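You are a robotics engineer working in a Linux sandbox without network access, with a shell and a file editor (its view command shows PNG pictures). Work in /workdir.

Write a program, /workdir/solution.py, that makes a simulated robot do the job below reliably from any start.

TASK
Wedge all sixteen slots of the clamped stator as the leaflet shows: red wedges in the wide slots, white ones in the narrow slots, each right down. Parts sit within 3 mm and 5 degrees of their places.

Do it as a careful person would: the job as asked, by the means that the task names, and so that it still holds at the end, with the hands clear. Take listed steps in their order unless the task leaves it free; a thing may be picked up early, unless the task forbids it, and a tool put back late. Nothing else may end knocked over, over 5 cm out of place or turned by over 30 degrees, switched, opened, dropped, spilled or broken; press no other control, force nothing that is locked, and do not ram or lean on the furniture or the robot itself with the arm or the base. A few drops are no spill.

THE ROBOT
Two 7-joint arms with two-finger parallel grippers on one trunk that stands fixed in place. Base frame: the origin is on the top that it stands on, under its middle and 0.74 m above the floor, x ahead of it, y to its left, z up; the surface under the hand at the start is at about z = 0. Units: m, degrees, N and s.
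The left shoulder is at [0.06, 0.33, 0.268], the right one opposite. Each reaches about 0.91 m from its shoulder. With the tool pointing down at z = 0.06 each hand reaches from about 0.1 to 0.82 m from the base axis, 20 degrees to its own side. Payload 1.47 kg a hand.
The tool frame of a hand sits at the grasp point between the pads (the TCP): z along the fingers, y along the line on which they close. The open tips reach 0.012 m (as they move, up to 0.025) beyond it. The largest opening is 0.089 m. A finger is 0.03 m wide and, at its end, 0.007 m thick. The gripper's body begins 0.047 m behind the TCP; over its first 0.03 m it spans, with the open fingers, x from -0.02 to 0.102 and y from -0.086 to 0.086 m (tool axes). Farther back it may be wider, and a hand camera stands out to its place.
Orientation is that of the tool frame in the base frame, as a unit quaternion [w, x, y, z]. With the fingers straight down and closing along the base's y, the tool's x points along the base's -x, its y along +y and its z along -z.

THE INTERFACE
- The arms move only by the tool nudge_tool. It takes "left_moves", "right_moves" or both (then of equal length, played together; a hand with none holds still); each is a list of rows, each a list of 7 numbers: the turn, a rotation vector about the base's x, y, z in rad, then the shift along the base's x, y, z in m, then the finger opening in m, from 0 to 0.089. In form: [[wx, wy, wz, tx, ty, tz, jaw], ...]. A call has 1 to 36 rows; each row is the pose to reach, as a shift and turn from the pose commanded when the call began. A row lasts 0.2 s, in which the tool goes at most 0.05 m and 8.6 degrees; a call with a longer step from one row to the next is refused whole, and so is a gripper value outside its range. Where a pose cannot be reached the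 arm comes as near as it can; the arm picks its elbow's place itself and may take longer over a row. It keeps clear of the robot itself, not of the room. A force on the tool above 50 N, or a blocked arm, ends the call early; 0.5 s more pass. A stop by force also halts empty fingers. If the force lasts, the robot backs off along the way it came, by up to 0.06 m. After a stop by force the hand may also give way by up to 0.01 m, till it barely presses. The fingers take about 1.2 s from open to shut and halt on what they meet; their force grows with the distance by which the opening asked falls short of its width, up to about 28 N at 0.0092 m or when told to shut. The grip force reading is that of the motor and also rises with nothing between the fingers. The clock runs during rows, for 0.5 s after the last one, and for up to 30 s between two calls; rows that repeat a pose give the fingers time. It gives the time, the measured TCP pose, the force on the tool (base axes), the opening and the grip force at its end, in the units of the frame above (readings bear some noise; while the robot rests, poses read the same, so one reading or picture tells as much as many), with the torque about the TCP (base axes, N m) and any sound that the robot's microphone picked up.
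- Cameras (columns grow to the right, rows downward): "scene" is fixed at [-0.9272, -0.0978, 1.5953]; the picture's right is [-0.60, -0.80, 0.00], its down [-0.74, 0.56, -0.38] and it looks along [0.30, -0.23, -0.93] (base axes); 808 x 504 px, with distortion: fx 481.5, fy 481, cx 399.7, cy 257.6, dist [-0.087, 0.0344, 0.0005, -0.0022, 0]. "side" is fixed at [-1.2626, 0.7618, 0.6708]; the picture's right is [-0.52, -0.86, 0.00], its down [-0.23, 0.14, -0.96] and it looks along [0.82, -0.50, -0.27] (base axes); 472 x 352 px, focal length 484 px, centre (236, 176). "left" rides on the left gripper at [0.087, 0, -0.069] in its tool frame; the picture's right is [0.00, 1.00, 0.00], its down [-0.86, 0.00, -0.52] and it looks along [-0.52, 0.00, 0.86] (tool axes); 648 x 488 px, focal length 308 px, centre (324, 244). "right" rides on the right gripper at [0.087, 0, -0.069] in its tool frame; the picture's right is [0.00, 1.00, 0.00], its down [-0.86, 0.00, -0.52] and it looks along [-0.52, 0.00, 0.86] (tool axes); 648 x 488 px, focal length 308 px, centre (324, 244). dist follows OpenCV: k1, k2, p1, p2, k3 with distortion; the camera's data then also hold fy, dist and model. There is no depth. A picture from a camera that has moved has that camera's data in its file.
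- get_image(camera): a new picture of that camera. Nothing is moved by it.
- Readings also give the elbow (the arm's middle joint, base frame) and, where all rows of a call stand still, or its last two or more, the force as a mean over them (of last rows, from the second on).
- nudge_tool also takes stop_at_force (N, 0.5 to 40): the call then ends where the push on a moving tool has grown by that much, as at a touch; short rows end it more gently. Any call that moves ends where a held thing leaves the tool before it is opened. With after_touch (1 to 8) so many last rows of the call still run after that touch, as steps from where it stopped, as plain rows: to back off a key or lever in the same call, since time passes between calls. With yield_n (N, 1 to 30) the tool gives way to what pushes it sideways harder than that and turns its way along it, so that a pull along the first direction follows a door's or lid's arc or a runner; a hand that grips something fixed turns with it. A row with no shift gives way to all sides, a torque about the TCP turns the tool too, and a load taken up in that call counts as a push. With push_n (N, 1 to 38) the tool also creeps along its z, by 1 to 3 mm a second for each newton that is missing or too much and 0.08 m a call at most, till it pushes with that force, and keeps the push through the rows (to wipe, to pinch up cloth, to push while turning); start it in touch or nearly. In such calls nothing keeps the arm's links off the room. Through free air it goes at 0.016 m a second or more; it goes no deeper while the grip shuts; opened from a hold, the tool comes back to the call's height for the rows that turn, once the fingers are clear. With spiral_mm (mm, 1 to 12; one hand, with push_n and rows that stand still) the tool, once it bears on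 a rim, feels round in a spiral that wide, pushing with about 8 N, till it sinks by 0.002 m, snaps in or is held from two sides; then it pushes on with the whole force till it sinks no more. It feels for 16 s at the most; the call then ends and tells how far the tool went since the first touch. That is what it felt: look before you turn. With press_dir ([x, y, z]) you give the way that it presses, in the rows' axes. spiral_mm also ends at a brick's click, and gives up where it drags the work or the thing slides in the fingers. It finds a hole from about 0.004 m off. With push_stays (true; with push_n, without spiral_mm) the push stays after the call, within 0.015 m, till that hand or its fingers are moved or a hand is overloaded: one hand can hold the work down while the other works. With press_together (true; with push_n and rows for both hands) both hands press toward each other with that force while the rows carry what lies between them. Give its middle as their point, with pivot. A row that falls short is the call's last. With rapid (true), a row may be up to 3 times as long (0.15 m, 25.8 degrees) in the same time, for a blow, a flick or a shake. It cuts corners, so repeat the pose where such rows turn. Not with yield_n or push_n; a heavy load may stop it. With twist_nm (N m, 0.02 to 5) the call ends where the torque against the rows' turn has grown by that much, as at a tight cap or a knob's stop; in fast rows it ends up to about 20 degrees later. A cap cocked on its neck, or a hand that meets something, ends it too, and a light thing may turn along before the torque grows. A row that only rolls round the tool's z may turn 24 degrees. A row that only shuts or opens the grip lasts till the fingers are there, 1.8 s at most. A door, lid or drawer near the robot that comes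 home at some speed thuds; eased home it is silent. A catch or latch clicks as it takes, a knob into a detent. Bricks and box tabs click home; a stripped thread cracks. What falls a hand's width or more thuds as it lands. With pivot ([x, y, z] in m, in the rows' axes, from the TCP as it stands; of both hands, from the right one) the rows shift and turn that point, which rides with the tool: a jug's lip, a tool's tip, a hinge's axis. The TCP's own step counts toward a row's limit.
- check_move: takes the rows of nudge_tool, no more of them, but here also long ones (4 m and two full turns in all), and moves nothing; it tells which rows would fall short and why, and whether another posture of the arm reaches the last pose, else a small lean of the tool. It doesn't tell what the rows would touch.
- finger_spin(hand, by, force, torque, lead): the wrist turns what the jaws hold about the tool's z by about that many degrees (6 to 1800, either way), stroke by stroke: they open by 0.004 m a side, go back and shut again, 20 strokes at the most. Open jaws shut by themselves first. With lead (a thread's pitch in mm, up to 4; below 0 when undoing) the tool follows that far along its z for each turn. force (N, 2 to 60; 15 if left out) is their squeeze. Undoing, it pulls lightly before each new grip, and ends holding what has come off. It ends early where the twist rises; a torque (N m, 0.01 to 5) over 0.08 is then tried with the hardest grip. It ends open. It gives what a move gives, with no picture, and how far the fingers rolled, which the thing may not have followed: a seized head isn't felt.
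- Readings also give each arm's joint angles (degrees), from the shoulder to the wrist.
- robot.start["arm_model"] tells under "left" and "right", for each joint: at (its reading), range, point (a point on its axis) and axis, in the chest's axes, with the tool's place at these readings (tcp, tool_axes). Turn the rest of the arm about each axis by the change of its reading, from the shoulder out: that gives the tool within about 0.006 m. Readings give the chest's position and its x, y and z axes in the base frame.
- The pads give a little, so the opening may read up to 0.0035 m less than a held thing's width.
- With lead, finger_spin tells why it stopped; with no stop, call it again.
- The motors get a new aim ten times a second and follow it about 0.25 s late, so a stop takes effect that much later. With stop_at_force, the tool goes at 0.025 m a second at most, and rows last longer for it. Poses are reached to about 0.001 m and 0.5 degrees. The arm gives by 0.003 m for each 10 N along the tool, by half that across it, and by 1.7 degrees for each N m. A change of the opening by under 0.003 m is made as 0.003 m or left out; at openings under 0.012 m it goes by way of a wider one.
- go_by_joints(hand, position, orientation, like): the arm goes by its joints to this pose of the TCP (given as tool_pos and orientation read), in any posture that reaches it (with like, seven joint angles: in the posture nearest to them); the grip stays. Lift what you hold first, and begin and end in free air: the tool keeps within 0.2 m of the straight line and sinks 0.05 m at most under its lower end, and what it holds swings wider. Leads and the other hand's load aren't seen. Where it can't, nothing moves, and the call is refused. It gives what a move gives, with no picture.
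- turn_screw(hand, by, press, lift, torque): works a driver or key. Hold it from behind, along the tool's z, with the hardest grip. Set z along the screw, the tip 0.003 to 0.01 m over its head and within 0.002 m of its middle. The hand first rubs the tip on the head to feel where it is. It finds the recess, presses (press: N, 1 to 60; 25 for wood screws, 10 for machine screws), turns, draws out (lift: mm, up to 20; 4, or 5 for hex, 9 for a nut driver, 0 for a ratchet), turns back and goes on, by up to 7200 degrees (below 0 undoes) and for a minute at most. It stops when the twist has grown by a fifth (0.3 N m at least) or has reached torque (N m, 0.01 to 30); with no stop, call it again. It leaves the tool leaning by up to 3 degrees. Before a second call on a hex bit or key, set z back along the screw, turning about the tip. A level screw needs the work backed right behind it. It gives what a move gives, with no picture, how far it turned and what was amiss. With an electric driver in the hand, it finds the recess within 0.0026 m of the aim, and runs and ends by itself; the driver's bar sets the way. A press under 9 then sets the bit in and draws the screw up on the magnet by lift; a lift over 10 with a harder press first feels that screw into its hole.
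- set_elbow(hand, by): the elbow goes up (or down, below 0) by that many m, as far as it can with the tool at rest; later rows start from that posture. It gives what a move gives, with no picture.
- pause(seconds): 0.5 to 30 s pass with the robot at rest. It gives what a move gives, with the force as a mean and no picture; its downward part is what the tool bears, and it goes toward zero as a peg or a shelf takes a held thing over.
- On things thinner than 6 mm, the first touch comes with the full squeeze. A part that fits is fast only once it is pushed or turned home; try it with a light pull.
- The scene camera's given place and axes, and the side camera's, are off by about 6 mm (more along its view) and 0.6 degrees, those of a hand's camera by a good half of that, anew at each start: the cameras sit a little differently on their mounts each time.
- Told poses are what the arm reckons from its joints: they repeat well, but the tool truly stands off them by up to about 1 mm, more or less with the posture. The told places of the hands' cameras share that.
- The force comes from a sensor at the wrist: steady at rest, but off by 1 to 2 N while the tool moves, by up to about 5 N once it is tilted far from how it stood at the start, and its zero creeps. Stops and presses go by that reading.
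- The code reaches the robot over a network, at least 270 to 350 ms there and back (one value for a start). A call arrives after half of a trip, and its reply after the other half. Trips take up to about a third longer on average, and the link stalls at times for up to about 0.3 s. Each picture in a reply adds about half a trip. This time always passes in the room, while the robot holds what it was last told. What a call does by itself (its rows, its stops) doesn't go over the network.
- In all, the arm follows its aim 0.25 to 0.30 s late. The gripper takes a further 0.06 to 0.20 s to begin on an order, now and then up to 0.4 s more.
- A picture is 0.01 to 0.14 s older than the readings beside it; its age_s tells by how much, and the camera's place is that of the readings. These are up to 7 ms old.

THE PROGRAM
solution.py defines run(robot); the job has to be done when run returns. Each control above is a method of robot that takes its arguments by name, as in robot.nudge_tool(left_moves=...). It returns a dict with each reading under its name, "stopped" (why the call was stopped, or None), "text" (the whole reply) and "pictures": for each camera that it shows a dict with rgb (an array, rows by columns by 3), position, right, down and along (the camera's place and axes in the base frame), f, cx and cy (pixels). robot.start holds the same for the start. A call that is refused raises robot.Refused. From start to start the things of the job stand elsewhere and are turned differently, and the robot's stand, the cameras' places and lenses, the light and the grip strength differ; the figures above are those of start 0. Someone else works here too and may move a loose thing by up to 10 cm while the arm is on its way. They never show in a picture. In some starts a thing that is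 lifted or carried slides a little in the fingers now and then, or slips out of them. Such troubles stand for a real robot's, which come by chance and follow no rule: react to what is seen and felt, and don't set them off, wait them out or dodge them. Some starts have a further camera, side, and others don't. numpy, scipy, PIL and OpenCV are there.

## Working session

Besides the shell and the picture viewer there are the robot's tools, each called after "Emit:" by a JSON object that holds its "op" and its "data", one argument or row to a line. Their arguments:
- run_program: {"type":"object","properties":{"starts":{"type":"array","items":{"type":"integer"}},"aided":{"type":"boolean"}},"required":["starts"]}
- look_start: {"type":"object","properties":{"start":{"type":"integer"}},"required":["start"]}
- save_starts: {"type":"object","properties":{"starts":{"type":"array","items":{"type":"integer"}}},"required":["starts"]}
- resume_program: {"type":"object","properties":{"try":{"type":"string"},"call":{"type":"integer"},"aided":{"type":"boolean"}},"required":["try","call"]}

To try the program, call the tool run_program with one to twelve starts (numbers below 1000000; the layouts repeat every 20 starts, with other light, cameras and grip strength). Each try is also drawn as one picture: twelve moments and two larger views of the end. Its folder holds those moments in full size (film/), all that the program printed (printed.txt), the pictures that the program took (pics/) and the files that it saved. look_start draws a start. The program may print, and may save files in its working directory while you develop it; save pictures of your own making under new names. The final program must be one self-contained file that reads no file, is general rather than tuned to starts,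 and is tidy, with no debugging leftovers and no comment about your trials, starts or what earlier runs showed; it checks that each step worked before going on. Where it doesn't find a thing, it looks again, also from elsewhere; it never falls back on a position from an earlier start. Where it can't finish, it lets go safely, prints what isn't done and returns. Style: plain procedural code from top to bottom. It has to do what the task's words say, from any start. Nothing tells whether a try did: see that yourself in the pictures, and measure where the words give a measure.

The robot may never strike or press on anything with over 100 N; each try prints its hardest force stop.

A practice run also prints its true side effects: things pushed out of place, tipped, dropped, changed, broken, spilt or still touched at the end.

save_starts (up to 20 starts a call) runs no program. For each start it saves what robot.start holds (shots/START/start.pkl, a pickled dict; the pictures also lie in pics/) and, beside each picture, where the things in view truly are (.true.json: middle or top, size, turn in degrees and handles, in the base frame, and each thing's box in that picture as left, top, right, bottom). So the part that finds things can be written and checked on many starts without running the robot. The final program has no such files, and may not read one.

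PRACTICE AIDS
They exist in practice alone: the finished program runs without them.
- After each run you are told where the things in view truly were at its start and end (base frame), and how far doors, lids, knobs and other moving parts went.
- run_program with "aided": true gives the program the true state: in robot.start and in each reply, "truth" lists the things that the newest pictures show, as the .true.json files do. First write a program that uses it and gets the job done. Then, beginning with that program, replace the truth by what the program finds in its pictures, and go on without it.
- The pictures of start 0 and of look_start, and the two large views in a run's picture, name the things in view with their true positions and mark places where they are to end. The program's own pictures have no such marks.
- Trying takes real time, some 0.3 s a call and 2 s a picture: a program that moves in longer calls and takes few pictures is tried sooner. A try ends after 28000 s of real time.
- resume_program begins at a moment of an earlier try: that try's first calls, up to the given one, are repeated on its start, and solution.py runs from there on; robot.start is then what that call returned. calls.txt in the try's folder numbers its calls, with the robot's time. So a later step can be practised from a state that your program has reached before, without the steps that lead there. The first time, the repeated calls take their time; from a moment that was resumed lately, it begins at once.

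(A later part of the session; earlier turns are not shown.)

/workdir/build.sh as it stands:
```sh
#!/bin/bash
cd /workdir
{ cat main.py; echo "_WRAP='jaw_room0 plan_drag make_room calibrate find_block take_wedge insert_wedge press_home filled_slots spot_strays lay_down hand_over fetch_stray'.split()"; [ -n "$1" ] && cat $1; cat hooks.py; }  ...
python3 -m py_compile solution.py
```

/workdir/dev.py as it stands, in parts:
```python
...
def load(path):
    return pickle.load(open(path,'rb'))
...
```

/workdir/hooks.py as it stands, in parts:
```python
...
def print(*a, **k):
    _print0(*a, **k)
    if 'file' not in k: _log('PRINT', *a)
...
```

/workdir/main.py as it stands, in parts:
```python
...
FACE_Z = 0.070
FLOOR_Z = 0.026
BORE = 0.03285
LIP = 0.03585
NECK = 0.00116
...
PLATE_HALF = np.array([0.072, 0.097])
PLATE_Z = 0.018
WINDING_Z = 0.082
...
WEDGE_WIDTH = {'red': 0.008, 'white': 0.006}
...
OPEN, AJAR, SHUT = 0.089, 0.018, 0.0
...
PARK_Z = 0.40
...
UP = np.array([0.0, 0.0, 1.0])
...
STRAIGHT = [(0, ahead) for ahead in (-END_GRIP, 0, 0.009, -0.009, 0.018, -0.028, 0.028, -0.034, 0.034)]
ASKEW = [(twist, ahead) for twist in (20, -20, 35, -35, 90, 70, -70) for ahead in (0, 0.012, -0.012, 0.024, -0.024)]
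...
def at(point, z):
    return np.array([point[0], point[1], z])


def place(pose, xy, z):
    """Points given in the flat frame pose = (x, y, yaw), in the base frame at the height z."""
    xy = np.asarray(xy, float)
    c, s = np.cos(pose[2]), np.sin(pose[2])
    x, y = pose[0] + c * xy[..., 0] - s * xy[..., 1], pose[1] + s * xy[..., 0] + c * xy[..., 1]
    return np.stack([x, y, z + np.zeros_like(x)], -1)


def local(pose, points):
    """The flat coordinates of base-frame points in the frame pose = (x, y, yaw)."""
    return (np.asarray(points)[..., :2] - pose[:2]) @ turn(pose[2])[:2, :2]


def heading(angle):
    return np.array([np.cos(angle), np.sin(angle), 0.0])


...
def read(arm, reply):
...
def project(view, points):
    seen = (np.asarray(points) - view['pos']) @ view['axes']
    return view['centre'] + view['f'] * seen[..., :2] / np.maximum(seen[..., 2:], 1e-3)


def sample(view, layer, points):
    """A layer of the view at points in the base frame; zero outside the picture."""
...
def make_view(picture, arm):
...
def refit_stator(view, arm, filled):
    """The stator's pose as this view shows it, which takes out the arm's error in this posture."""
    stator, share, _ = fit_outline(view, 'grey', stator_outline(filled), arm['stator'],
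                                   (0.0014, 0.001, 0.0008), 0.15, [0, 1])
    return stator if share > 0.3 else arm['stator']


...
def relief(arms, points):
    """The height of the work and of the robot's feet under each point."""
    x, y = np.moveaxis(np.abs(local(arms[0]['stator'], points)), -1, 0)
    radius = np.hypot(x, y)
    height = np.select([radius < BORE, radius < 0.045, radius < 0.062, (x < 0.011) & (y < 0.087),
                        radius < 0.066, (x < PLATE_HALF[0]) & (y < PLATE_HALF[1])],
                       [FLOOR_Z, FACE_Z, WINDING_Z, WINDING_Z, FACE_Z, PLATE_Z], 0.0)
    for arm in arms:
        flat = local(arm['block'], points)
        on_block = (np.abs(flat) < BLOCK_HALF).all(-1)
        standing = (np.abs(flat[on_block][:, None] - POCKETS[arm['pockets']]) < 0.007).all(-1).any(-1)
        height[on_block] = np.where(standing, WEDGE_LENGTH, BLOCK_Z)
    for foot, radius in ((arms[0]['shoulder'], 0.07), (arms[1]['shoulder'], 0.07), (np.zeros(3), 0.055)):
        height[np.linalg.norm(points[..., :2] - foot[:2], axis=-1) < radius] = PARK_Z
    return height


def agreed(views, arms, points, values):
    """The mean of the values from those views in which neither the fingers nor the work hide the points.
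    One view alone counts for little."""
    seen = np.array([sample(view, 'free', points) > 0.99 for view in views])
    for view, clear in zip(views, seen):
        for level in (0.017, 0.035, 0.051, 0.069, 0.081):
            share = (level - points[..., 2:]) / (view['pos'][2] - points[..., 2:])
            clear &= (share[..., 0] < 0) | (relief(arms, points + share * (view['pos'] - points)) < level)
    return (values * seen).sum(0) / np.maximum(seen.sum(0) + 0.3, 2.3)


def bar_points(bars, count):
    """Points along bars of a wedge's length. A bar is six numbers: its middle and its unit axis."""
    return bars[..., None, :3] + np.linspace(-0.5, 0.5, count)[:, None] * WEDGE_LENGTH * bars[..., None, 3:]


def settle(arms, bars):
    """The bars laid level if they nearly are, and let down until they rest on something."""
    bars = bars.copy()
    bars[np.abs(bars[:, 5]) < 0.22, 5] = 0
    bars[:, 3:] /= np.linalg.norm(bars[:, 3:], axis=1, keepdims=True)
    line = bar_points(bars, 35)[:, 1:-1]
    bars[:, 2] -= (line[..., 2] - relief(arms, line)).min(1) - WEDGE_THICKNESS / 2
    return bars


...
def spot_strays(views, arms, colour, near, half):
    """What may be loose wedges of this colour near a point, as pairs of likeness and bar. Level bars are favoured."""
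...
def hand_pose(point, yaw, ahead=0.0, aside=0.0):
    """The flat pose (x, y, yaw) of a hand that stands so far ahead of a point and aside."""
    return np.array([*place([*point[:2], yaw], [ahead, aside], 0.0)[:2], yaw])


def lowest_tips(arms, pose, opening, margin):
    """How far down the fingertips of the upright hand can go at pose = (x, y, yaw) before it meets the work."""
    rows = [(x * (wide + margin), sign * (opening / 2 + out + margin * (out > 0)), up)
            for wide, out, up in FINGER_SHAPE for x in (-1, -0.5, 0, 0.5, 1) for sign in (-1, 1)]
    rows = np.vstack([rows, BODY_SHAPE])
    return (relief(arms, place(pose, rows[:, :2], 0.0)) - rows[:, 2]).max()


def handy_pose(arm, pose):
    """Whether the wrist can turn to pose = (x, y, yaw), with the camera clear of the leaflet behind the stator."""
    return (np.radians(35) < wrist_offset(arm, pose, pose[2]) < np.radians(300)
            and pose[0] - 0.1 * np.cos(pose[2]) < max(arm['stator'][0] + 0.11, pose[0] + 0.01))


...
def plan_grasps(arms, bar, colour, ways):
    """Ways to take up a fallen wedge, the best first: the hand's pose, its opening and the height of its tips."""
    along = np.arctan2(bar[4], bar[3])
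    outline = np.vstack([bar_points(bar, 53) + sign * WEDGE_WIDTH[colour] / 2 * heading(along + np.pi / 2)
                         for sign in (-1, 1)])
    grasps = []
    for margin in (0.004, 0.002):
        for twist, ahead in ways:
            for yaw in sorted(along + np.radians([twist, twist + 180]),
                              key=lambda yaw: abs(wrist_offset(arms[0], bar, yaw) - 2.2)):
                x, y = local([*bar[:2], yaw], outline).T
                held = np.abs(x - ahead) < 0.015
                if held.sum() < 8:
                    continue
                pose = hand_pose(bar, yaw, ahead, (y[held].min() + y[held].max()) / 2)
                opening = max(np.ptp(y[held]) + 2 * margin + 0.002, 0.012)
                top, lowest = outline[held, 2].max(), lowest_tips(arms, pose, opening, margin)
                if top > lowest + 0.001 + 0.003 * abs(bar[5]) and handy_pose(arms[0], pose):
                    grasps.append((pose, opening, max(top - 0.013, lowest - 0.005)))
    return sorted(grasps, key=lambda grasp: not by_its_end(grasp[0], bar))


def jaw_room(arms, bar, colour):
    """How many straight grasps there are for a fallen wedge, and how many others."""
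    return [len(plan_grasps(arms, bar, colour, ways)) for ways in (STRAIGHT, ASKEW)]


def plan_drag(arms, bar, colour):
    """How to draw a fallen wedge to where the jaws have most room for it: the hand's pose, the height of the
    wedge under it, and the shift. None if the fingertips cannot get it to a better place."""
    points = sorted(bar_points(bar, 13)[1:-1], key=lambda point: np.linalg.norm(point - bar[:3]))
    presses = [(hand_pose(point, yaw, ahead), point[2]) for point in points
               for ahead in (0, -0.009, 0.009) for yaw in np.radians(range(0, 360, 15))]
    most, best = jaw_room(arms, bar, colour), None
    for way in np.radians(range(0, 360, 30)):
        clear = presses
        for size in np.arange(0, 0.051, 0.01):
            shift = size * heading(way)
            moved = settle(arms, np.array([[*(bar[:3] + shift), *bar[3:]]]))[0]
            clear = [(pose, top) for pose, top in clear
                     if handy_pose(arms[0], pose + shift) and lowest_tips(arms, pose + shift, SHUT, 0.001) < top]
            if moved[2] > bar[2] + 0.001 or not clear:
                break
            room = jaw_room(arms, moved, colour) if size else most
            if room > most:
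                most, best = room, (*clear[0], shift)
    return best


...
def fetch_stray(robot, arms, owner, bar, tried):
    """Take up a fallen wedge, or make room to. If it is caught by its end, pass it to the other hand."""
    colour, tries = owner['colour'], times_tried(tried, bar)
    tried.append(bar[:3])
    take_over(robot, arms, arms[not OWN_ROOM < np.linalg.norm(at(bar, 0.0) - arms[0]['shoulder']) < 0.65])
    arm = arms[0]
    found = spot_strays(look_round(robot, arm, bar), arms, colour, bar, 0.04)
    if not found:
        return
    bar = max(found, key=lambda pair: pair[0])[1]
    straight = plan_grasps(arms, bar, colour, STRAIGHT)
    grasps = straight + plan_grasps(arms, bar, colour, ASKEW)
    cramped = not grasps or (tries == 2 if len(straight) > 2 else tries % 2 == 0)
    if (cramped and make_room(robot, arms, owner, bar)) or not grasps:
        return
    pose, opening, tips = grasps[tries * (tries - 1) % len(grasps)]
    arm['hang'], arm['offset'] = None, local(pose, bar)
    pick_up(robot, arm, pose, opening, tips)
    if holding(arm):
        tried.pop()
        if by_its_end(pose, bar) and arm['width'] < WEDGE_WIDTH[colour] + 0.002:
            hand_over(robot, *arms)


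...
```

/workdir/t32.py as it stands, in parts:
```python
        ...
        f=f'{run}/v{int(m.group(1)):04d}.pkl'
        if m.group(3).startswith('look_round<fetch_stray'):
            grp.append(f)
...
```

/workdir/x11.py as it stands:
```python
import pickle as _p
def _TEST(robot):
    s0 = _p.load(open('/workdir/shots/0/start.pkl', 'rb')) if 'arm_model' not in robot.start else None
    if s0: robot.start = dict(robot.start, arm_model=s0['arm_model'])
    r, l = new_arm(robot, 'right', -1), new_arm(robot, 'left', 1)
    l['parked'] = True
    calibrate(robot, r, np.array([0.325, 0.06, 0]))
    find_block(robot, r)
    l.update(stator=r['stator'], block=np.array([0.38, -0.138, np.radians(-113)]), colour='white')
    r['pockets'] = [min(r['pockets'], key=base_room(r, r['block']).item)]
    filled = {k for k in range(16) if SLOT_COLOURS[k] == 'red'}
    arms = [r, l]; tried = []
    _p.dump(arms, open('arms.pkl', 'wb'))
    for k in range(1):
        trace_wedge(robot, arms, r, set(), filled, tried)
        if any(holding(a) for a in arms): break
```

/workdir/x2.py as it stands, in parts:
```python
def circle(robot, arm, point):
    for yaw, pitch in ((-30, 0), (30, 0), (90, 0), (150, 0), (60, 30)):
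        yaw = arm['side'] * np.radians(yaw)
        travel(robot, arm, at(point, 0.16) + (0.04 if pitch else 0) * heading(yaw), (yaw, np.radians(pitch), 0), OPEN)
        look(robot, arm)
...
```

Emit:
{"op": "resume_program", "data": {
  "try": "runs/032_start117",
  "call": 196,
  "aided": false
}}

```text
start 117: the program ran to its end; ended at 524 s after 7 calls; force stops 0; side effects: none; picture: runs/034_start117/film.png
truly, at the start (base frame, m): narrow wedge middle [0.337, -0.1, 0.026], turned -113.0 degrees; narrow wedge middle [0.323, -0.135, 0.026], turned -113.0 degrees; narrow wedge middle [0.371, -0.114, 0.026], turned -113.0 degrees; narrow wedge middle [0.356, -0.149, 0.026], turned -113.0 degrees; wide wedge middle [0.241, 0.234, 0.026], turned -60.0 degrees; wide wedge middle [0.26, 0.201, 0.026], turned -60.0 degrees; narrow wedge middle [0.404, -0.128, 0.026], turned -113.0 degrees; narrow wedge middle [0.389, -0.163, 0.026], turned -113.0 degrees; wide wedge middle [0.272, 0.252, 0.026], turned -60.0 degrees; wide wedge middle [0.291, 0.219, 0.026], turned -60.0 degrees; narrow wedge middle [0.437, -0.142, 0.026], turned -113.0 degrees; narrow wedge middle [0.423, -0.177, 0.026], turned -113.0 degrees; stator leaflet middle [0.585, 0.053, 0.133], turned -88.0 degrees; wide wedge block middle [0.235, 0.208, 0.009], turned -60.0 degrees; spinner nut middle [0.302, 0.372, 0.012], turned -90.0 degrees; narrow wedge block middle [0.38, -0.138, 0.009], turned -113.0 degrees
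truly, at the end (base frame, m): wide wedge middle [0.318, 0.023, 0.052], turned -11.0 degrees; narrow wedge middle [0.337, -0.1, 0.026], turned -113.0 degrees; narrow wedge middle [0.323, -0.135, 0.026], turned -113.0 degrees; wide wedge middle [0.282, 0.107, 0.02], turned 152.0 degrees; wide wedge middle [0.288, 0.067, 0.052], turned -101.0 degrees; narrow wedge middle [0.371, -0.114, 0.026], turned -113.0 degrees; narrow wedge middle [0.356, -0.149, 0.026], turned -113.0 degrees; wide wedge middle [0.333, 0.023, 0.052], turned 12.0 degrees; wide wedge middle [0.333, 0.097, 0.052], turned -11.0 degrees; narrow wedge middle [0.404, -0.128, 0.026], turned -113.0 degrees; narrow wedge middle [0.389, -0.163, 0.026], turned -113.0 degrees; wide wedge middle [0.318, 0.097, 0.052], turned 11.0 degrees; wide wedge middle [0.362, 0.068, 0.052], turned -79.0 degrees; narrow wedge middle [0.437, -0.142, 0.026], turned -113.0 degrees; narrow wedge middle [0.423, -0.177, 0.026], turned -113.0 degrees; wide wedge block middle [0.235, 0.208, 0.009], turned -60.0 degrees
```

```bash
cd /workdir; cat > t40.py <<'E'
import pickle,glob,cv2,numpy as np
from main import *
ims=[]
for f in sorted(glob.glob('runs/034_start117/v*.pkl'))[1:]:
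    pic,arm,_,_=pickle.load(open(f,'rb')); v=make_view(pic,arm)
    im=cv2.resize(pic['rgb'][...,::-1],None,fx=4,fy=4,interpolation=cv2.INTER_CUBIC)
    im=np.uint8(255*(im/255.)**0.7)
    c=at(arm['stator'],0)
    az=np.arctan2(*(v['pos']-c)[1::-1])
    for r,z,col in ((0.065,0.070,(0,255,0)),(0.065,0.034,(255,255,0)),(0.065,0.030,(0,255,255)),(0.065,0.026,(255,0,255)),(0.065,0.018,(255,0,0)),(0.056,0.018,(0,0,255))):
        for a in az+np.radians(np.arange(-65,66,6)):
            p=(project(v,c+r*heading(a)+z*UP)+0.5)*4
            cv2.circle(im,(int(p[0]),int(p[1])),2,col,-1)
    p=((project(v,c+0.045*UP)+0.5)*4).astype(int)
    ims.append(im[max(p[1]-420,0):max(p[1]-420,0)+760,p[0]-480:p[0]+480])
cv2.imwrite('m.png',np.hstack(ims))
E
python3 t40.py
```

```text
(no output)
```

View /workdir/m.png

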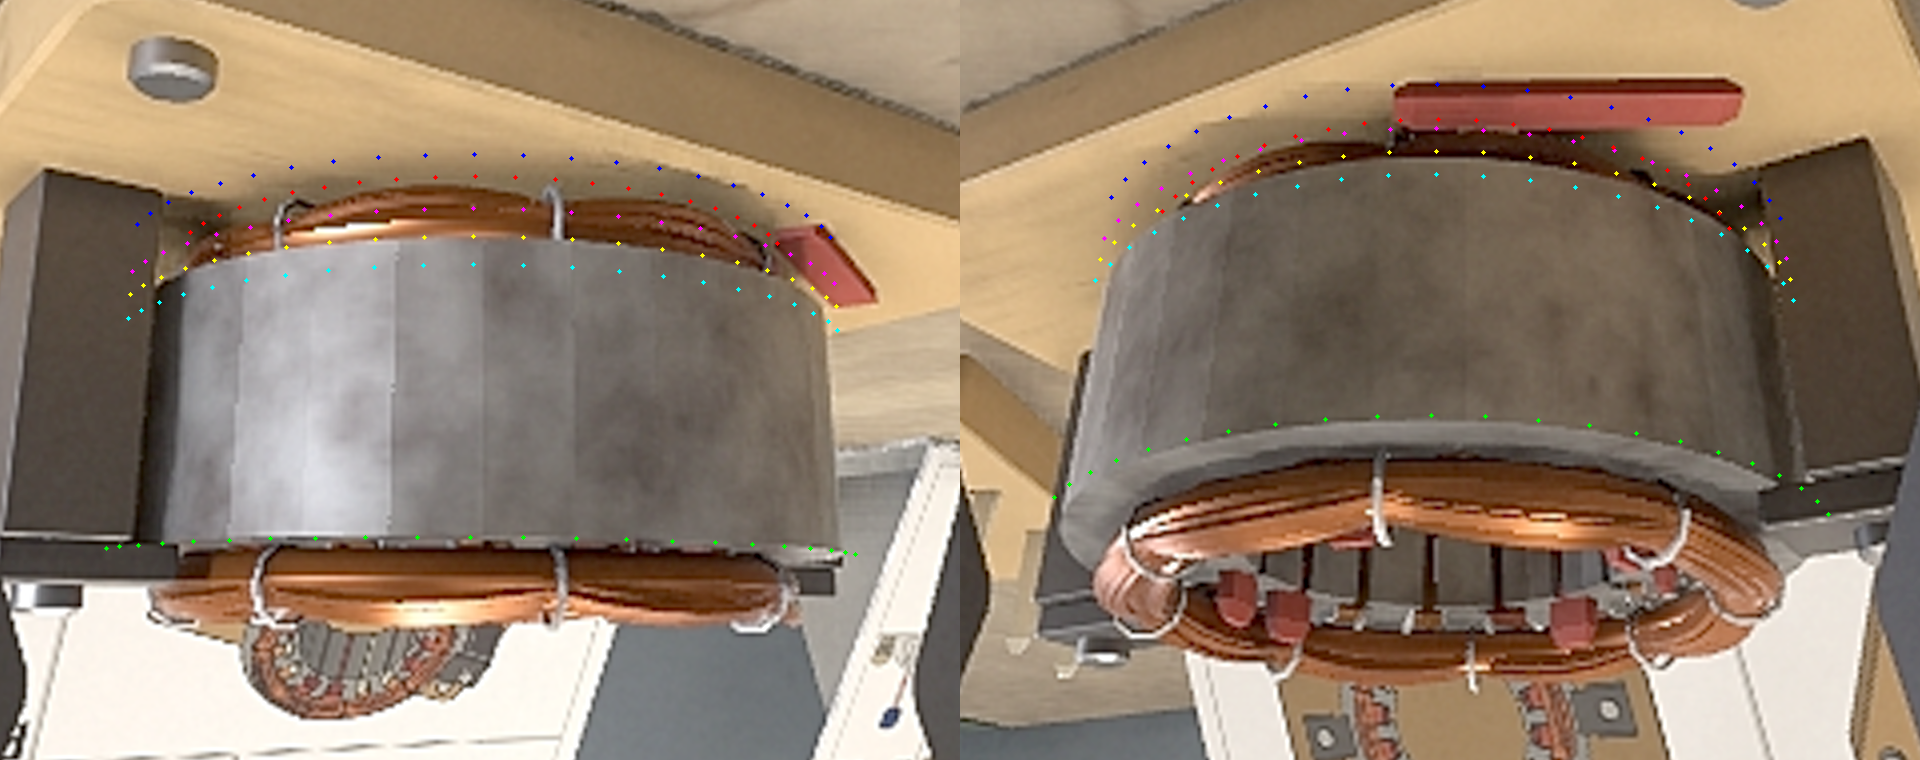

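```bash
cd /workdir; cat > t41.py <<'E'
import pickle,glob,cv2,numpy as np
from main import *
for f in sorted(glob.glob('runs/033_start117/v*.pkl'))[:16]:
    pic,arm,_,who=pickle.load(open(f,'rb'))
    arms=pickle.load(open('runs/033_start117/arms.pkl','rb'))
    arm['mount']=arms[0]['mount']; v=make_view(pic,arm)
    st=refit_stator(v,arms[0],range(16)); c=at(st,0)
    if np.linalg.norm((v['pos']-c)[:2])>0.05: continue
    rs=np.arange(0.058,0.070,0.0002); out=[]
    for a in np.radians(np.arange(0,360,5)):
        if abs(np.cos(a))<0.4: continue
        p=sample(v,'warm',c+rs[:,None]*heading(a)+st[3]*UP)
        d=np.gradient(p); k=np.argmax(d[12:])+12; out.append(rs[k])
    print(f[-9:],who,np.percentile(out,[10,50,90]))
E
python3 t41.py; grep -E "truth|spot|plan|pick_up<|drag<|make_room|lay_down ->|hand_over ->|left the tool" runs/028_start105/log.txt | grep -v look_round | grep -v "travel<pick" | sed -E "s/\('(wide|narr)', \[[0-9., -]*0\.(052|11)\], [-0-9.]*, [0-9]*\),? ?//g" | grep -v 'truth \[\]' | uniq | sed -E 's/head pan, tilt: \[[^]]*\]//; s/<fetch_stray//; s/stopped in row [0-9]+ \([a-z]+ hand\): the force on the tool changed by as much as was asked.*/TOUCH/; s/ \[-?[0-9]+(, -?[0-9]+){6}\]//' | awk '/truth/{if($0==l)next; l=$0} /pick_up</{n++; if(n%4!=2)next} /spot/{next} {print}' | cut -c1-150 | head -70
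```

```text
v0002.pkl calibrate [0.0614  0.062   0.06234]
v0008.pkl calibrate [0.0618 0.062  0.0624]
81 182.2 nudge r take_wedge<wedge_slots [0.2547, 0.2183, 0.092] F [-0.7, -0.1, 0.2] w 0.0 stopped in row 5 (right hand): the held thing left the tool;
87 197.3 nudge r travel<insert_wedge [0.2821, 0.1498, 0.1597] F [-0.6, 0.3, 0.0] w 0.0 stopped in row 11 (right hand): the held thing left the tool; t
      truth [('wide', [0.263, 0.202, 0.022], -22.0, 90)]
       plan [0.2539 0.2171 5.2868] 0.018 0.013 offset [0.018 0.   ]
118 276.2 nudge r pick_up<pick_up [0.2544, 0.2178, 0.0432] F [-0.3, -0.3, 0.1] w 0.0028  
       hand_over -> None
192 464.6 nudge r travel<insert_wedge [0.2221, 0.0833, 0.1595] F [-0.2, -0.2, -0.3] w 0.0 stopped in row 17 (right hand): the held thing left the tool
      truth [('wide', [0.206, 0.07, 0.002], -16.0, 90), ]
       plan [0.2113 0.0874 4.4309] 0.018 -0.005 offset [ 0.018 -0.   ]
224 550.2 nudge r pick_up<pick_up [0.211, 0.0873, 0.0253] F [-0.3, 0.1, 0.1] w 0.0084  
       hand_over -> None
322 817.6 nudge l travel<insert_wedge [0.4357, -0.1798, 0.1594] F [-0.9, 0.2, -0.9] w 0.0 stopped in row 4 (left hand): the held thing left the tool; 
      truth [('narr', [0.506, -0.193, 0.002], 25.0, 90)]
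       plan [ 0.4982 -0.1742  5.1379] 0.016 -0.005 offset [ 0.018 -0.   ]
393 1016.8 nudge r pick_up<pick_up [0.4984, -0.1739, 0.0573] F [-0.1, 0.0, 0.0] w 0.0156  
       plan [ 0.4991 -0.1764 -1.1436] 0.016 -0.005 offset [ 0.018 -0.   ]
464 1221.7 nudge r pick_up<pick_up [0.499, -0.1765, 0.1602] F [0.4, -0.3, 0.3] w 0.0156  
       plan_drag -> None
       make_room -> False
       plan [ 0.5067 -0.1929 -1.1257] 0.016 -0.005 offset [0. 0.]
       plan [ 0.4953 -0.168  -1.1416] 0.016 -0.005 offset [0.028 0.   ]
602 1616.8 nudge r pick_up<pick_up [0.4952, -0.1678, 0.0253] F [-0.8, -0.3, 0.9] w 0.0156 TOUCH
606 1626.3 nudge r travel<lay_down [0.2939, 0.1192, 0.16] F [-0.2, 0.0, 0.1] w 0.0 stopped in row 9 (right hand): the held thing left the tool; the co
       lay_down -> None
      truth [('narr', [0.309, 0.017, 0.028], -11.0, 90)]
678 1796.5 nudge l take_wedge<wedge_slots [0.3282, -0.1611, 0.0925] F [-1.6, 0.9, -0.4] w 0.0 stopped in row 5 (left hand): the held thing left the to
683 1807.9 nudge l take_wedge<wedge_slots [0.3278, -0.1619, 0.0921] F [-1.5, 1.2, -0.6] w 0.0 stopped in row 5 (left hand): the held thing left the to
689 1821.2 nudge l travel<insert_wedge [0.3282, -0.1417, 0.16] F [-1.9, 1.1, -0.8] w 0.0 stopped in row 5 (left hand): the held thing left the tool; t
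      truth [('narr', [0.38, -0.169, 0.02], -99.0, 90), ('narr', [0.309, 0.017, 0.028], -11.0, 90)]
       plan [ 0.3613 -0.1666 -0.1432] 0.016 0.013 offset [ 0.018 -0.   ]
733 1928.8 nudge l pick_up<pick_up [0.3606, -0.1674, 0.0431] F [-1.7, 1.4, 0.0] w 0.016 TOUCH
       hand_over -> None
      truth [('narr', [0.346, 0.041, 0.111], -33.0, 1), ('narr', [0.309, 0.017, 0.028], -11.0, 90)]
      truth [('narr', [0.309, 0.017, 0.028], -11.0, 90)]
       plan_drag -> (array([0.3103, 0.0067, 1.8326]), np.float64(0.027399999999999997), array([0.02, 0.  , 0.  ]))
819 2160.2 nudge l travel<drag<make_room [0.3102, 0.0068, 0.1601] F [-1.6, 0.9, -0.5] w 0.0  
820 2165.9 nudge l drag<make_room [0.3106, 0.0066, 0.0532] F [-2.0, 1.2, 1.2] w 0.0 TOUCH
821 2167.2 nudge l drag<make_room [0.3107, 0.0064, 0.0531] F [-2.3, 1.6, 2.5] w 0.0  
822 2169.8 nudge l drag<make_room [0.3329, 0.0071, 0.0532] F [-3.3, 1.0, 3.0] w 0.0  
823 2171.5 nudge l drag<make_room [0.3323, 0.0068, 0.1596] F [-1.7, 1.1, -0.9] w 0.0  
       make_room -> True
      truth [('narr', [0.329, 0.016, 0.028], -11.0, 90)]
       plan_drag -> (array([0.3285, 0.0174, 0.    ]), np.float64(0.027399999999999997), array([-0.005 , -0.0087,  0.    ]))
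850 2247.5 nudge l travel<drag<make_room [0.3283, 0.0175, 0.1597] F [-1.3, 1.4, -0.4] w 0.0  
851 2253.1 nudge l drag<make_room [0.3286, 0.0166, 0.0533] F [-1.7, 1.1, 0.0] w 0.0 TOUCH
852 2254.4 nudge l drag<make_room [0.3285, 0.0167, 0.0532] F [-2.2, 1.7, 2.0] w 0.0  
853 2256.5 nudge l drag<make_room [0.3225, 0.0067, 0.0532] F [-1.5, 2.3, 2.2] w 0.0  
854 2258.2 nudge l drag<make_room [0.3217, 0.0068, 0.1595] F [-1.7, 1.4, -0.7] w 0.0  
       make_room -> True
      truth [('narr', [0.325, 0.008, 0.028], -11.0, 90)]
       plan [0.3255 0.0105 1.3695] 0.016 0.021 offset [0. 0.]
890 2356.5 nudge l pick_up<pick_up [0.3258, 0.0113, 0.0515] F [-1.4, 0.8, -0.8] w 0.0156 TOUCH
       lay_down -> None
      truth [('narr', [0.379, -0.178, 0.02], -30.0, 90)]
       plan [ 0.3702 -0.1937  1.0562] 0.016 0.013 offset [0.018 0.   ]
918 2431.6 nudge l pick_up<pick_up [0.3696, -0.1935, 0.0431] F [-1.8, 1.3, 0.5] w 0.0156 TOUCH
       hand_over -> None
      truth [('narr', [0.347, -0.02, 0.111], -146.0, 180)]
```

```bash
cd /workdir; grep -E "^(39[2-6]|46[2-6]|5[0-9][0-9]|60[0-7]) .*(pick_up|lay_down)" runs/028_start105/log.txt | sed -E 's/head pan, tilt: \[[^]]*\]//; s/<fetch_stray//; s/the force on the tool changed by as much as was asked.*/TOUCH/' | cut -c1-210; python3 - <<'E'
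import pickle,cv2,numpy as np
ims=[]
for n in (385,387,389,391):
    try: pic,arm,T,w=pickle.load(open(f'/workdir/runs/028_start105/v{n:04d}.pkl','rb'))
    except Exception as e: print(e); continue
    ims.append(cv2.resize(pic['rgb'][...,::-1],(486,366),interpolation=cv2.INTER_AREA))
    for t in T:
        if 'leaflet' in t['name'] and n==385: print(t)
cv2.imwrite('/workdir/m.png',np.hstack(ims))
E
cat x7.py
```

```text
392 1014.6 nudge r pick_up<pick_up [0.4978, -0.1746, 0.0367] F [0.0, -0.1, 0.1] w 0.0156 [-4, 19, 23, 129, -13, 33, -85] stopped in row 28 (right hand): TOUCH
393 1016.8 nudge r pick_up<pick_up [0.4984, -0.1739, 0.0573] F [-0.1, 0.0, 0.0] w 0.0156 [-5, 16, 24, 129, -11, 36, -86]  
394 1019.3 nudge r pick_up<pick_up [0.4985, -0.1744, 0.1602] F [-0.1, 0.0, 0.0] w 0.0156 [-7, 4, 27, 124, -2, 52, -93]  
462 1216.8 nudge r pick_up<pick_up [0.4992, -0.1759, 0.0346] F [-0.3, -0.1, -0.3] w 0.0156 [-5, 20, 24, 129, -15, 33, -83] stopped in row 28 (right hand): TOUCH
463 1219.0 nudge r pick_up<pick_up [0.4989, -0.1761, 0.0547] F [0.0, 0.0, 0.1] w 0.0156 [-6, 17, 26, 129, -12, 36, -85]  
464 1221.7 nudge r pick_up<pick_up [0.499, -0.1765, 0.1602] F [0.4, -0.3, 0.3] w 0.0156 [-9, 4, 29, 124, -2, 52, -92]  
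531 1414.6 nudge r travel<pick_up<pick_up [0.507, -0.1927, 0.1604] F [0.3, -0.1, 0.2] w 0.0156 [-8, 4, 25, 123, -2, 52, -96]  
532 1420.7 nudge r pick_up<pick_up [0.5071, -0.1929, 0.0416] F [0.0, -0.2, 0.0] w 0.0156 [-5, 19, 22, 128, -12, 34, -89] stopped in row 27 (right hand): TOUCH
533 1423.0 nudge r pick_up<pick_up [0.5071, -0.1926, 0.0617] F [0.2, 0.1, -0.2] w 0.0156 [-6, 16, 23, 128, -10, 37, -90]  
534 1425.5 nudge r pick_up<pick_up [0.5068, -0.1929, 0.16] F [0.0, -0.2, -0.1] w 0.0156 [-8, 4, 25, 123, -2, 52, -96]  
601 1609.9 nudge r travel<pick_up<pick_up [0.4948, -0.168, 0.1599] F [0.1, -0.3, 0.3] w 0.0156 [-7, 4, 27, 124, -2, 51, -92]  
602 1616.8 nudge r pick_up<pick_up [0.4952, -0.1678, 0.0253] F [-0.8, -0.3, 0.9] w 0.0156 [-5, 21, 24, 129, -16, 31, -82] stopped in row 30 (right hand): TOUCH
603 1618.7 nudge r pick_up<pick_up [0.4951, -0.1678, 0.0253] F [-0.5, 0.0, 0.0] w 0.006 [-5, 21, 24, 129, -16, 31, -82]  
604 1620.8 nudge r pick_up<pick_up [0.495, -0.1683, 0.0451] F [0.0, -0.1, -0.3] w 0.006 [-6, 18, 26, 129, -14, 34, -84]  
605 1623.5 nudge r pick_up<pick_up [0.4948, -0.1683, 0.1604] F [-0.1, 0.1, 0.1] w 0.006 [-9, 4, 30, 124, -2, 51, -92]  
606 1626.3 nudge r travel<lay_down [0.2939, 0.1192, 0.16] F [-0.2, 0.0, 0.1] w 0.0 [20, 15, 44, 114, -13, 55, -23] stopped in row 9 (right hand): the held thing left the tool; the commanded pose is now the meas
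607 1628.3 nudge r lay_down<wedge_slots [0.2935, 0.1193, 0.1695] F [-0.4, -0.1, 0.2] w 0.012 [20, 14, 45, 113, -12, 56, -23]  
[Errno 2] No such file or directory: '/workdir/runs/028_start105/v0385.pkl'
[Errno 2] No such file or directory: '/workdir/runs/028_start105/v0387.pkl'
[Errno 2] No such file or directory: '/workdir/runs/028_start105/v0389.pkl'
[Errno 2] No such file or directory: '/workdir/runs/028_start105/v0391.pkl'
_ins0 = insert_wedge
_D = {'n': 0, 'rng': None}
def insert_wedge(robot, arm, slot, filled):
    if _D['rng'] is None:
        _D['rng'] = np.random.default_rng(int(1e4 * robot.start['left_tool_pos'][0] + 1e5 * abs(robot.start['right_tool_pos'][1])) + _SEED)
    rng = _D['rng']
    if arm['pocket'] is not None:
        _D['n'] += 1
        if _D['n'] == _INSLOT:
            _log('DROP in slot', _ins0(robot, arm, slot, filled)); return False
        if _D['n'] in _DROPS:
            mouth, out, angles = slot_pose(arm, arm['stator'], slot)
            a = at(arm['aim'], .16); b = at(mouth, .16)
            u = rng.uniform(*_U)
            if u > 1:
                travel(robot, arm, at(mouth, .146) + at(rng.normal(size=2) * .002, 0), angles); move(robot, arm, .02, rest=3)
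                p = b
            else:
                p = a + u * (b - a); ang = arm['angles'] + u * (np.array(angles) - arm['angles'])
                d = (b - a) / np.linalg.norm(b - a)
                travel(robot, arm, p - .03 * d, ang)
                rows = [[0, 0, 0, *(d * .02 * k), .03] for k in (1, 2, 3, 3)]
                read(arm, robot.nudge_tool(**{arm['name'] + '_moves': np.array(rows).tolist()}))
                arm['aim'], arm['jaw'] = arm['pos'], .03
            _log('DROP', arm['colour'], round(u, 2), p)
            return False
    return _ins0(robot, arm, slot, filled)
_SEED, _DROPS, _U, _INSLOT = 2, (3, 12), (0.25, 1.05), 15Traceback (most recent call last):
  File "<stdin>", line 9, in <module>
    return _nx.concatenate(arrs, 1, dtype=dtype, casting=casting)
           ~~~~~~~~~~~~~~~^^^^^^^^^^^^^^^^^^^^^^^^^^^^^^^^^^^^^^^
ValueError: need at least one array to concatenate
```

View /workdir/m.png

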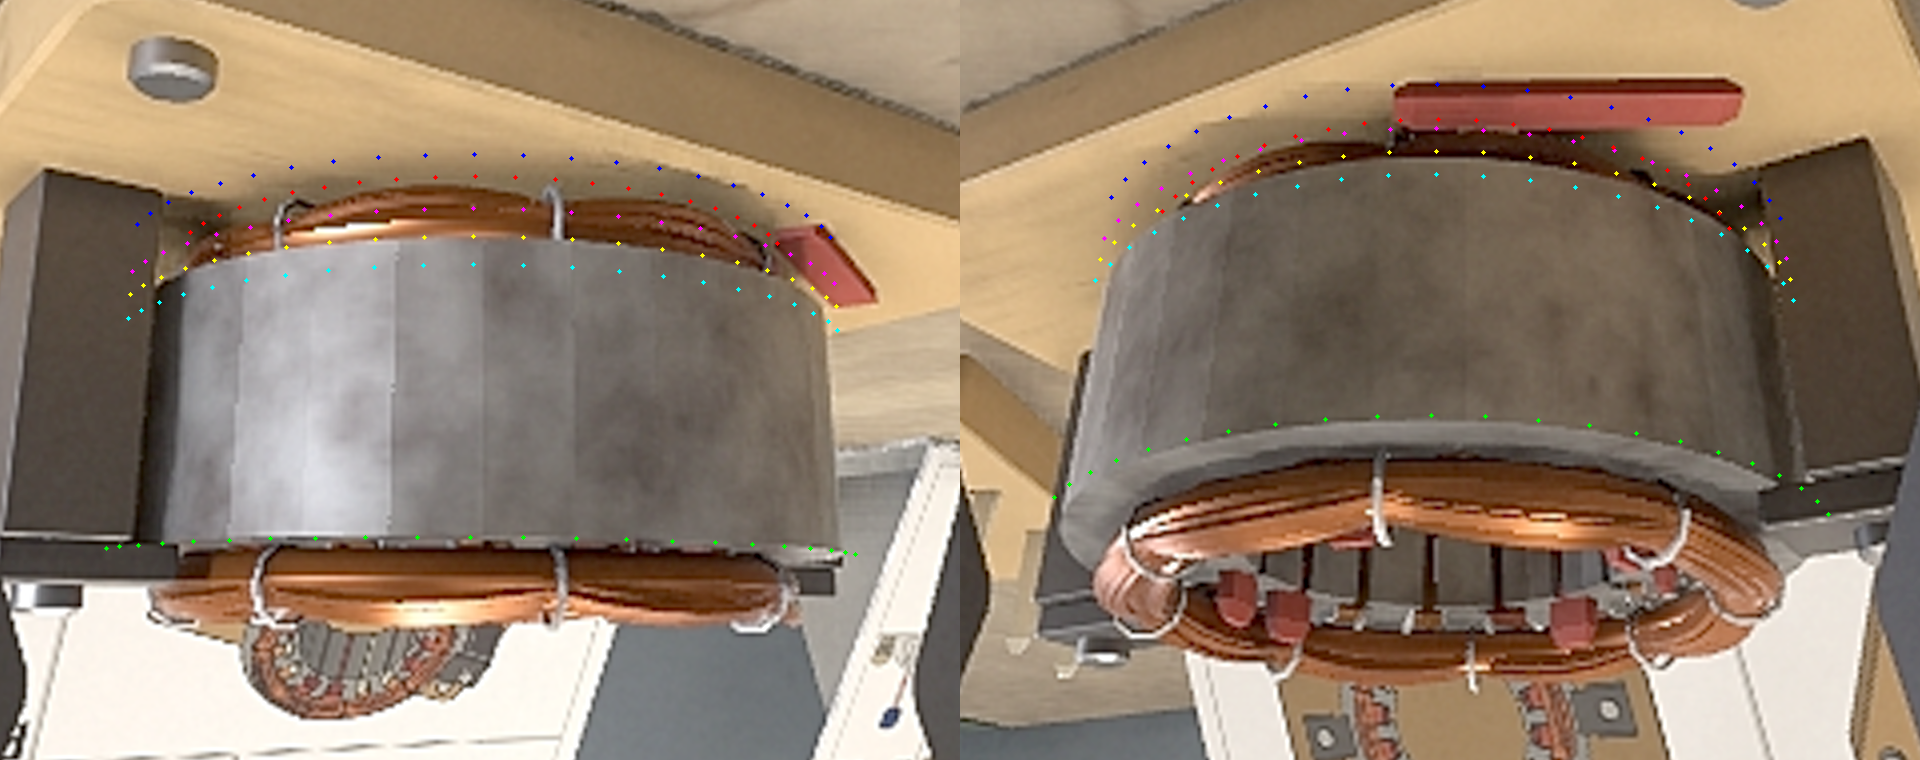

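```bash
cd /workdir; python3 - <<'E'
s = open('main.py').read()
def rep(a, b):
    global s
    assert s.count(a) == 1, (s.count(a), a)
    s = s.replace(a, b)
rep('''FLOOR_Z = 0.026
BORE = 0.03285
''', '''UNDERSIDE_Z = 0.030
FLOOR_Z = 0.026
BORE = 0.03285
RIM = 0.062
''')
rep('''    """The height of the work and of the robot's feet under each point."""
    x, y = np.moveaxis(np.abs(local(arms[0]['stator'], points)), -1, 0)
    radius = np.hypot(x, y)
    height = np.select([radius < BORE, radius < 0.045, radius < 0.062, (x < 0.011) & (y < 0.087),
                        radius < 0.066, (x < PLATE_HALF[0]) & (y < PLATE_HALF[1])],
                       [FLOOR_Z, FACE_Z, WINDING_Z, WINDING_Z, FACE_Z, PLATE_Z], 0.0)
''', '''    """The height of the work and of the robot's feet at each point; low points may be under the stator's core."""
    x, y = np.moveaxis(np.abs(local(arms[0]['stator'], points)), -1, 0)
    radius, low = np.hypot(x, y), points[..., 2] < UNDERSIDE_Z
    height = np.select([radius < np.where(low, 0.040, BORE), radius < 0.045, radius < np.where(low, 0.054, 0.060),
                        (x < 0.011) & (y < 0.087), ~low & (radius < RIM + 0.001),
                        (x < PLATE_HALF[0]) & (y < PLATE_HALF[1])],
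                       [FLOOR_Z, FACE_Z, WINDING_Z, WINDING_Z, FACE_Z, PLATE_Z], 0.0)
''')
rep("for level in (0.017, 0.035, 0.051, 0.069, 0.081):", "for level in (0.017, 0.031, 0.051, 0.069, 0.081):")
rep("place(pose, rows[:, :2], 0.0)) - rows", "place(pose, rows[:, :2], PARK_Z)) - rows")
rep('''def settle(arms, bars):''', '''def edge_points(bar, half_width, count):
    """Points along both long edges of a bar."""
    across = half_width * heading(np.arctan2(bar[4], bar[3]) + np.pi / 2)
    return np.vstack([bar_points(bar, count) + sign * across for sign in (-1, 1)])


def settle(arms, bars):''')
rep('''    along = np.arctan2(bar[4], bar[3])
    outline = np.vstack([bar_points(bar, 53) + sign * WEDGE_WIDTH[colour] / 2 * heading(along + np.pi / 2)
                         for sign in (-1, 1)])
    grasps = []
''', '''    along, outline = np.arctan2(bar[4], bar[3]), edge_points(bar, WEDGE_WIDTH[colour] / 2, 53)
    grasps = []
''')
rep('''def jaw_room(arms, bar, colour):
    """How many straight grasps there are for a fallen wedge, and how many others."""
    return [len(plan_grasps(arms, bar, colour, ways)) for ways in (STRAIGHT, ASKEW)]
''', '''def covered(arms, bar, colour):
    """Whether some of a fallen wedge lies under the stator's core, where it would catch when lifted."""
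    edges = edge_points(bar, WEDGE_WIDTH[colour] / 2, 13)
    radius = np.linalg.norm(local(arms[0]['stator'], edges), axis=1)
    return ((edges[:, 2] < UNDERSIDE_Z) & (radius > BORE - 0.001) & (radius < RIM + 0.001)).any()


def jaw_room(arms, bar, colour):
    """Whether a fallen wedge lies open, how many straight grasps there are for it, and how many others."""
    return [not covered(arms, bar, colour)] + [len(plan_grasps(arms, bar, colour, ways)) for ways in (STRAIGHT, ASKEW)]


def reachable(arms, presses, shift):
    """Those presses, each a hand's pose and a height, that the shut fingertips get down to after a shift."""
    return [(pose, top) for pose, top in presses
            if handy_pose(arms[0], pose + shift) and lowest_tips(arms, pose + shift, SHUT, 0.001) < top]


def plan_presses(arms, bar, colour):
    """Where the shut fingertips can be set on a fallen wedge: along its middle, or else just on an edge."""
    middle, edges = bar_points(bar, 13)[1:-1], edge_points(bar, WEDGE_WIDTH[colour] / 2, 13)
    for points, aheads in ((middle, (0, -0.009, 0.009)), (edges, (-0.009, 0.009)), (edges, (-0.0125, 0.0125))):
        points = sorted(points, key=lambda point: np.linalg.norm(point - bar[:3]))
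        presses = reachable(arms, [(hand_pose(point, yaw, ahead), point[2]) for point in points
                                   for ahead in aheads for yaw in np.radians(range(0, 360, 10))], 0.0)
        if presses:
            break
    return presses
''')
rep('''    points = sorted(bar_points(bar, 13)[1:-1], key=lambda point: np.linalg.norm(point - bar[:3]))
    presses = [(hand_pose(point, yaw, ahead), point[2]) for point in points
               for ahead in (0, -0.009, 0.009) for yaw in np.radians(range(0, 360, 15))]
    most, best = jaw_room(arms, bar, colour), None
    for way in np.radians(range(0, 360, 30)):
        clear = presses
        for size in np.arange(0, 0.051, 0.01):
            shift = size * heading(way)
            moved = settle(arms, np.array([[*(bar[:3] + shift), *bar[3:]]]))[0]
            clear = [(pose, top) for pose, top in clear
                     if handy_pose(arms[0], pose + shift) and lowest_tips(arms, pose + shift, SHUT, 0.001) < top]
            if moved[2] > bar[2] + 0.001 or not clear:
                break
            room = jaw_room(arms, moved, colour) if size else most
''', '''    presses, most, best = plan_presses(arms, bar, colour), jaw_room(arms, bar, colour), None
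    for way in np.radians(range(0, 360, 30)):
        clear = presses
        for size in (0.005, 0.01, 0.02, 0.03, 0.04, 0.05):
            shift = size * heading(way)
            moved = settle(arms, np.array([[*(bar[:3] + shift), *bar[3:]]]))[0]
            clear = reachable(arms, clear, shift)
            if moved[2] > bar[2] + 0.001 or not clear:
                break
            room = jaw_room(arms, moved, colour)
''')
rep('''    cramped = not grasps or (tries == 2 if len(straight) > 2 else tries % 2 == 0)
''', '''    easy = len(straight) > 2 and not covered(arms, bar, colour)
    cramped = not grasps or (tries == 2 if easy else tries % 2 == 0)
''')
open('main.py', 'w').write(s)
E
cat > t42.py <<'E'
import pickle,glob,time,numpy as np
from main import *
np.set_printoptions(precision=4,suppress=True,linewidth=200)
arms=pickle.load(open('runs/033_start117/arms.pkl','rb'))
V=[]
for f in sorted(glob.glob('runs/033_start117/v*.pkl')):
    pic,arm,_,who=pickle.load(open(f,'rb'))
    if who=='look_round': V.append(make_view(pic,arm))
st=at(arms[0]['stator'],0); ac=np.array([0,.13,0])
pts=[st+ac,st,st-ac,st-[.12,0,0],st+1.8*ac]
for i,p in enumerate(pts):
    print(i,[(round(s,2),b) for s,b in spot_strays(V[max(0,4*i-4):4*i+4],arms,'red',p,0.2)][:2])
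f=spot_strays(V[20:],arms,'red',np.array([.28,.11,0]),0.04); print(f)
bar=max(f,key=lambda p:p[0])[1]
t=time.time(); print(jaw_room(arms,bar,'red'), len(plan_presses(arms,bar,'red')), plan_drag(arms,bar,'red'), time.time()-t)
E
python3 t42.py
```

```text
0 [(np.float64(0.68), array([0.2815, 0.1081, 0.0194, 0.4964, 0.8681, 0.    ]))]
1 [(np.float64(0.68), array([0.2815, 0.108 , 0.0194, 0.4987, 0.8668, 0.    ])), (np.float64(0.68), array([ 0.2814,  0.1079,  0.0194, -0.4966, -0.868 ,  0.    ]))]
2 [(np.float64(0.51), array([ 0.2817,  0.1099,  0.0194, -0.5252, -0.851 ,  0.    ])), (np.float64(0.51), array([ 0.2817,  0.1101,  0.0194, -0.5187, -0.855 ,  0.    ]))]
3 [(np.float64(0.73), array([ 0.282 ,  0.1075,  0.0194, -0.4811, -0.8767,  0.    ])), (np.float64(0.74), array([ 0.2821,  0.1075,  0.0194, -0.4849, -0.8746,  0.    ]))]
4 [(np.float64(0.71), array([0.282 , 0.1075, 0.0194, 0.4819, 0.8762, 0.    ]))]
[(np.float64(0.6838951698731038), array([0.2815, 0.108 , 0.0194, 0.5002, 0.8659, 0.    ])), (np.float64(0.5075082278731109), array([ 0.2793,  0.1085,  0.0267, -0.5629, -0.7703,  0.2996])), (np.float64(0.6838833125574186), array([0.2815, 0.108 , 0.0194, 0.4985, 0.8669, 0.    ]))]
[False, 0, 2] 16 (array([0.2776, 0.127 , 5.5851]), np.float64(0.019399999999999997), array([0.025 , 0.0433, 0.    ])) 2.9843618869781494
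```

```bash
cd /workdir; sed -i 's/for k in range(1):/for k in range(4):/' x11.py; ./build.sh x11.py; cat > dg <<'E'
#!/bin/bash
grep -E "DROP|PRINT|truth|plan|pick_up<|drag<|lay_down ->|hand_over ->|left the tool|out of reach|passed|Traceback" runs/$1/log.txt | grep -v look_round | grep -vE "travel<(pick|drag)" | sed -E "s/\('(wide|narr)', \[[0-9., -]*0\.(052|1[01][0-9]?)\], [-0-9.]*, ([0-9]|17[0-9]|180)\),? ?//g" | grep -v 'truth \[\]' | sed -E 's/head pan, tilt: \[[^]]*\]//; s/<fetch_stray//; s/stopped in row [0-9]+ \([a-z]+ hand\): the force on the tool changed by as much as was asked.*/TOUCH/; s/ \[-?[0-9]+(, -?[0-9]+){6}\]//; s/stopped in row [0-9]+ \([a-z]+ hand\): the held thing left.*/SLIP/; s/array|np.float64//g; s/([0-9]\.[0-9]{4})[0-9]+/\1/g; s/ F \[[^]]*\]//; s/ nudge//; s/pick_up<pick_up/pick/; s/<make_room//; s/ +/ /g' | awk '/truth/{if($0==l)next; l=$0} {print}' | cut -c1-${2:-130}
E
chmod +x dg
```

```text
(no output)
```

Emit:
{"op": "resume_program", "data": {
  "try": "runs/032_start117",
  "call": 196,
  "aided": true
}}

```text
start 117: the program ran to its end; ended at 757 s after 93 calls; force stops 0; side effects: sw wide2 is still touched; picture: runs/035_start117/film.png
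truly, at the start (base frame, m): narrow wedge middle [0.337, -0.1, 0.026], turned -113.0 degrees; narrow wedge middle [0.323, -0.135, 0.026], turned -113.0 degrees; narrow wedge middle [0.371, -0.114, 0.026], turned -113.0 degrees; narrow wedge middle [0.356, -0.149, 0.026], turned -113.0 degrees; wide wedge middle [0.241, 0.234, 0.026], turned -60.0 degrees; wide wedge middle [0.26, 0.201, 0.026], turned -60.0 degrees; narrow wedge middle [0.404, -0.128, 0.026], turned -113.0 degrees; narrow wedge middle [0.389, -0.163, 0.026], turned -113.0 degrees; wide wedge middle [0.272, 0.252, 0.026], turned -60.0 degrees; wide wedge middle [0.291, 0.219, 0.026], turned -60.0 degrees; narrow wedge middle [0.437, -0.142, 0.026], turned -113.0 degrees; narrow wedge middle [0.423, -0.177, 0.026], turned -113.0 degrees; stator leaflet middle [0.585, 0.053, 0.133], turned -88.0 degrees; wide wedge block middle [0.235, 0.208, 0.009], turned -60.0 degrees; spinner nut middle [0.302, 0.372, 0.012], turned -90.0 degrees; narrow wedge block middle [0.38, -0.138, 0.009], turned -113.0 degrees
truly, at the end (base frame, m): wide wedge middle [0.318, 0.023, 0.052], turned -11.0 degrees; narrow wedge middle [0.337, -0.1, 0.026], turned -113.0 degrees; narrow wedge middle [0.323, -0.135, 0.026], turned -113.0 degrees; wide wedge middle [0.413, 0.16, 0.323], turned 180.0 degrees; wide wedge middle [0.288, 0.067, 0.052], turned -101.0 degrees; narrow wedge middle [0.371, -0.114, 0.026], turned -113.0 degrees; narrow wedge middle [0.356, -0.149, 0.026], turned -113.0 degrees; wide wedge middle [0.333, 0.023, 0.052], turned 12.0 degrees; wide wedge middle [0.333, 0.097, 0.052], turned -11.0 degrees; narrow wedge middle [0.404, -0.128, 0.026], turned -113.0 degrees; narrow wedge middle [0.389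, -0.163, 0.026], turned -113.0 degrees; wide wedge middle [0.318, 0.097, 0.052], turned 11.0 degrees; wide wedge middle [0.362, 0.068, 0.052], turned -79.0 degrees; narrow wedge middle [0.437, -0.142, 0.026], turned -113.0 degrees; narrow wedge middle [0.423, -0.177, 0.026], turned -113.0 degrees; narrow wedge block middle [0.38, -0.138, 0.009], turned -113.0 degrees
```

```bash
cd /workdir; ./dg 035_start117
```

```text
 truth [('wide', [0.282, 0.107, 0.02], 152.0, 90)]
 plan_drag -> (([0.2855, 0.1329, 5.5851]), (0.0193), ([0.025 , 0.0433, 0. ]))
35 591.6 r drag [0.2862, 0.1321, 0.0451] w 0.0 TOUCH
36 592.9 r drag [0.2864, 0.1323, 0.0451] w 0.0 
37 597.6 r drag [0.3125, 0.1768, 0.0438] w 0.0 
38 599.3 r drag [0.3119, 0.1775, 0.1602] w 0.0 
 truth [('wide', [0.305, 0.182, 0.002], 149.0, 90)]
 plan_drag -> (([0.3043, 0.182 , 4.5379]), (0.0014), ([0.0433, 0.025 , 0. ]))
56 649.8 r drag [0.3042, 0.1821, 0.027] w 0.0 TOUCH
57 651.2 r drag [0.3043, 0.1822, 0.0269] w 0.0 
58 655.0 r drag [0.3375, 0.1999, 0.0268] w 0.0 TOUCH
59 656.9 r drag [0.3365, 0.2006, 0.1589] w 0.0 
 truth [('wide', [0.333, 0.198, 0.002], 149.0, 90)]
 plan [0.3419 0.2142 4.171 ] 0.018 -0.005 offset [ 0.018 -0. ]
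77 706.7 r pick [0.3422, 0.2145, 0.0251] w 0.018 TOUCH
78 708.8 r pick [0.3421, 0.2143, 0.0251] w 0.0085 
79 710.9 r pick [0.3422, 0.214, 0.0451] w 0.0085 
80 713.6 r pick [0.3422, 0.2142, 0.16] w 0.0085 
 hand_over -> None
```

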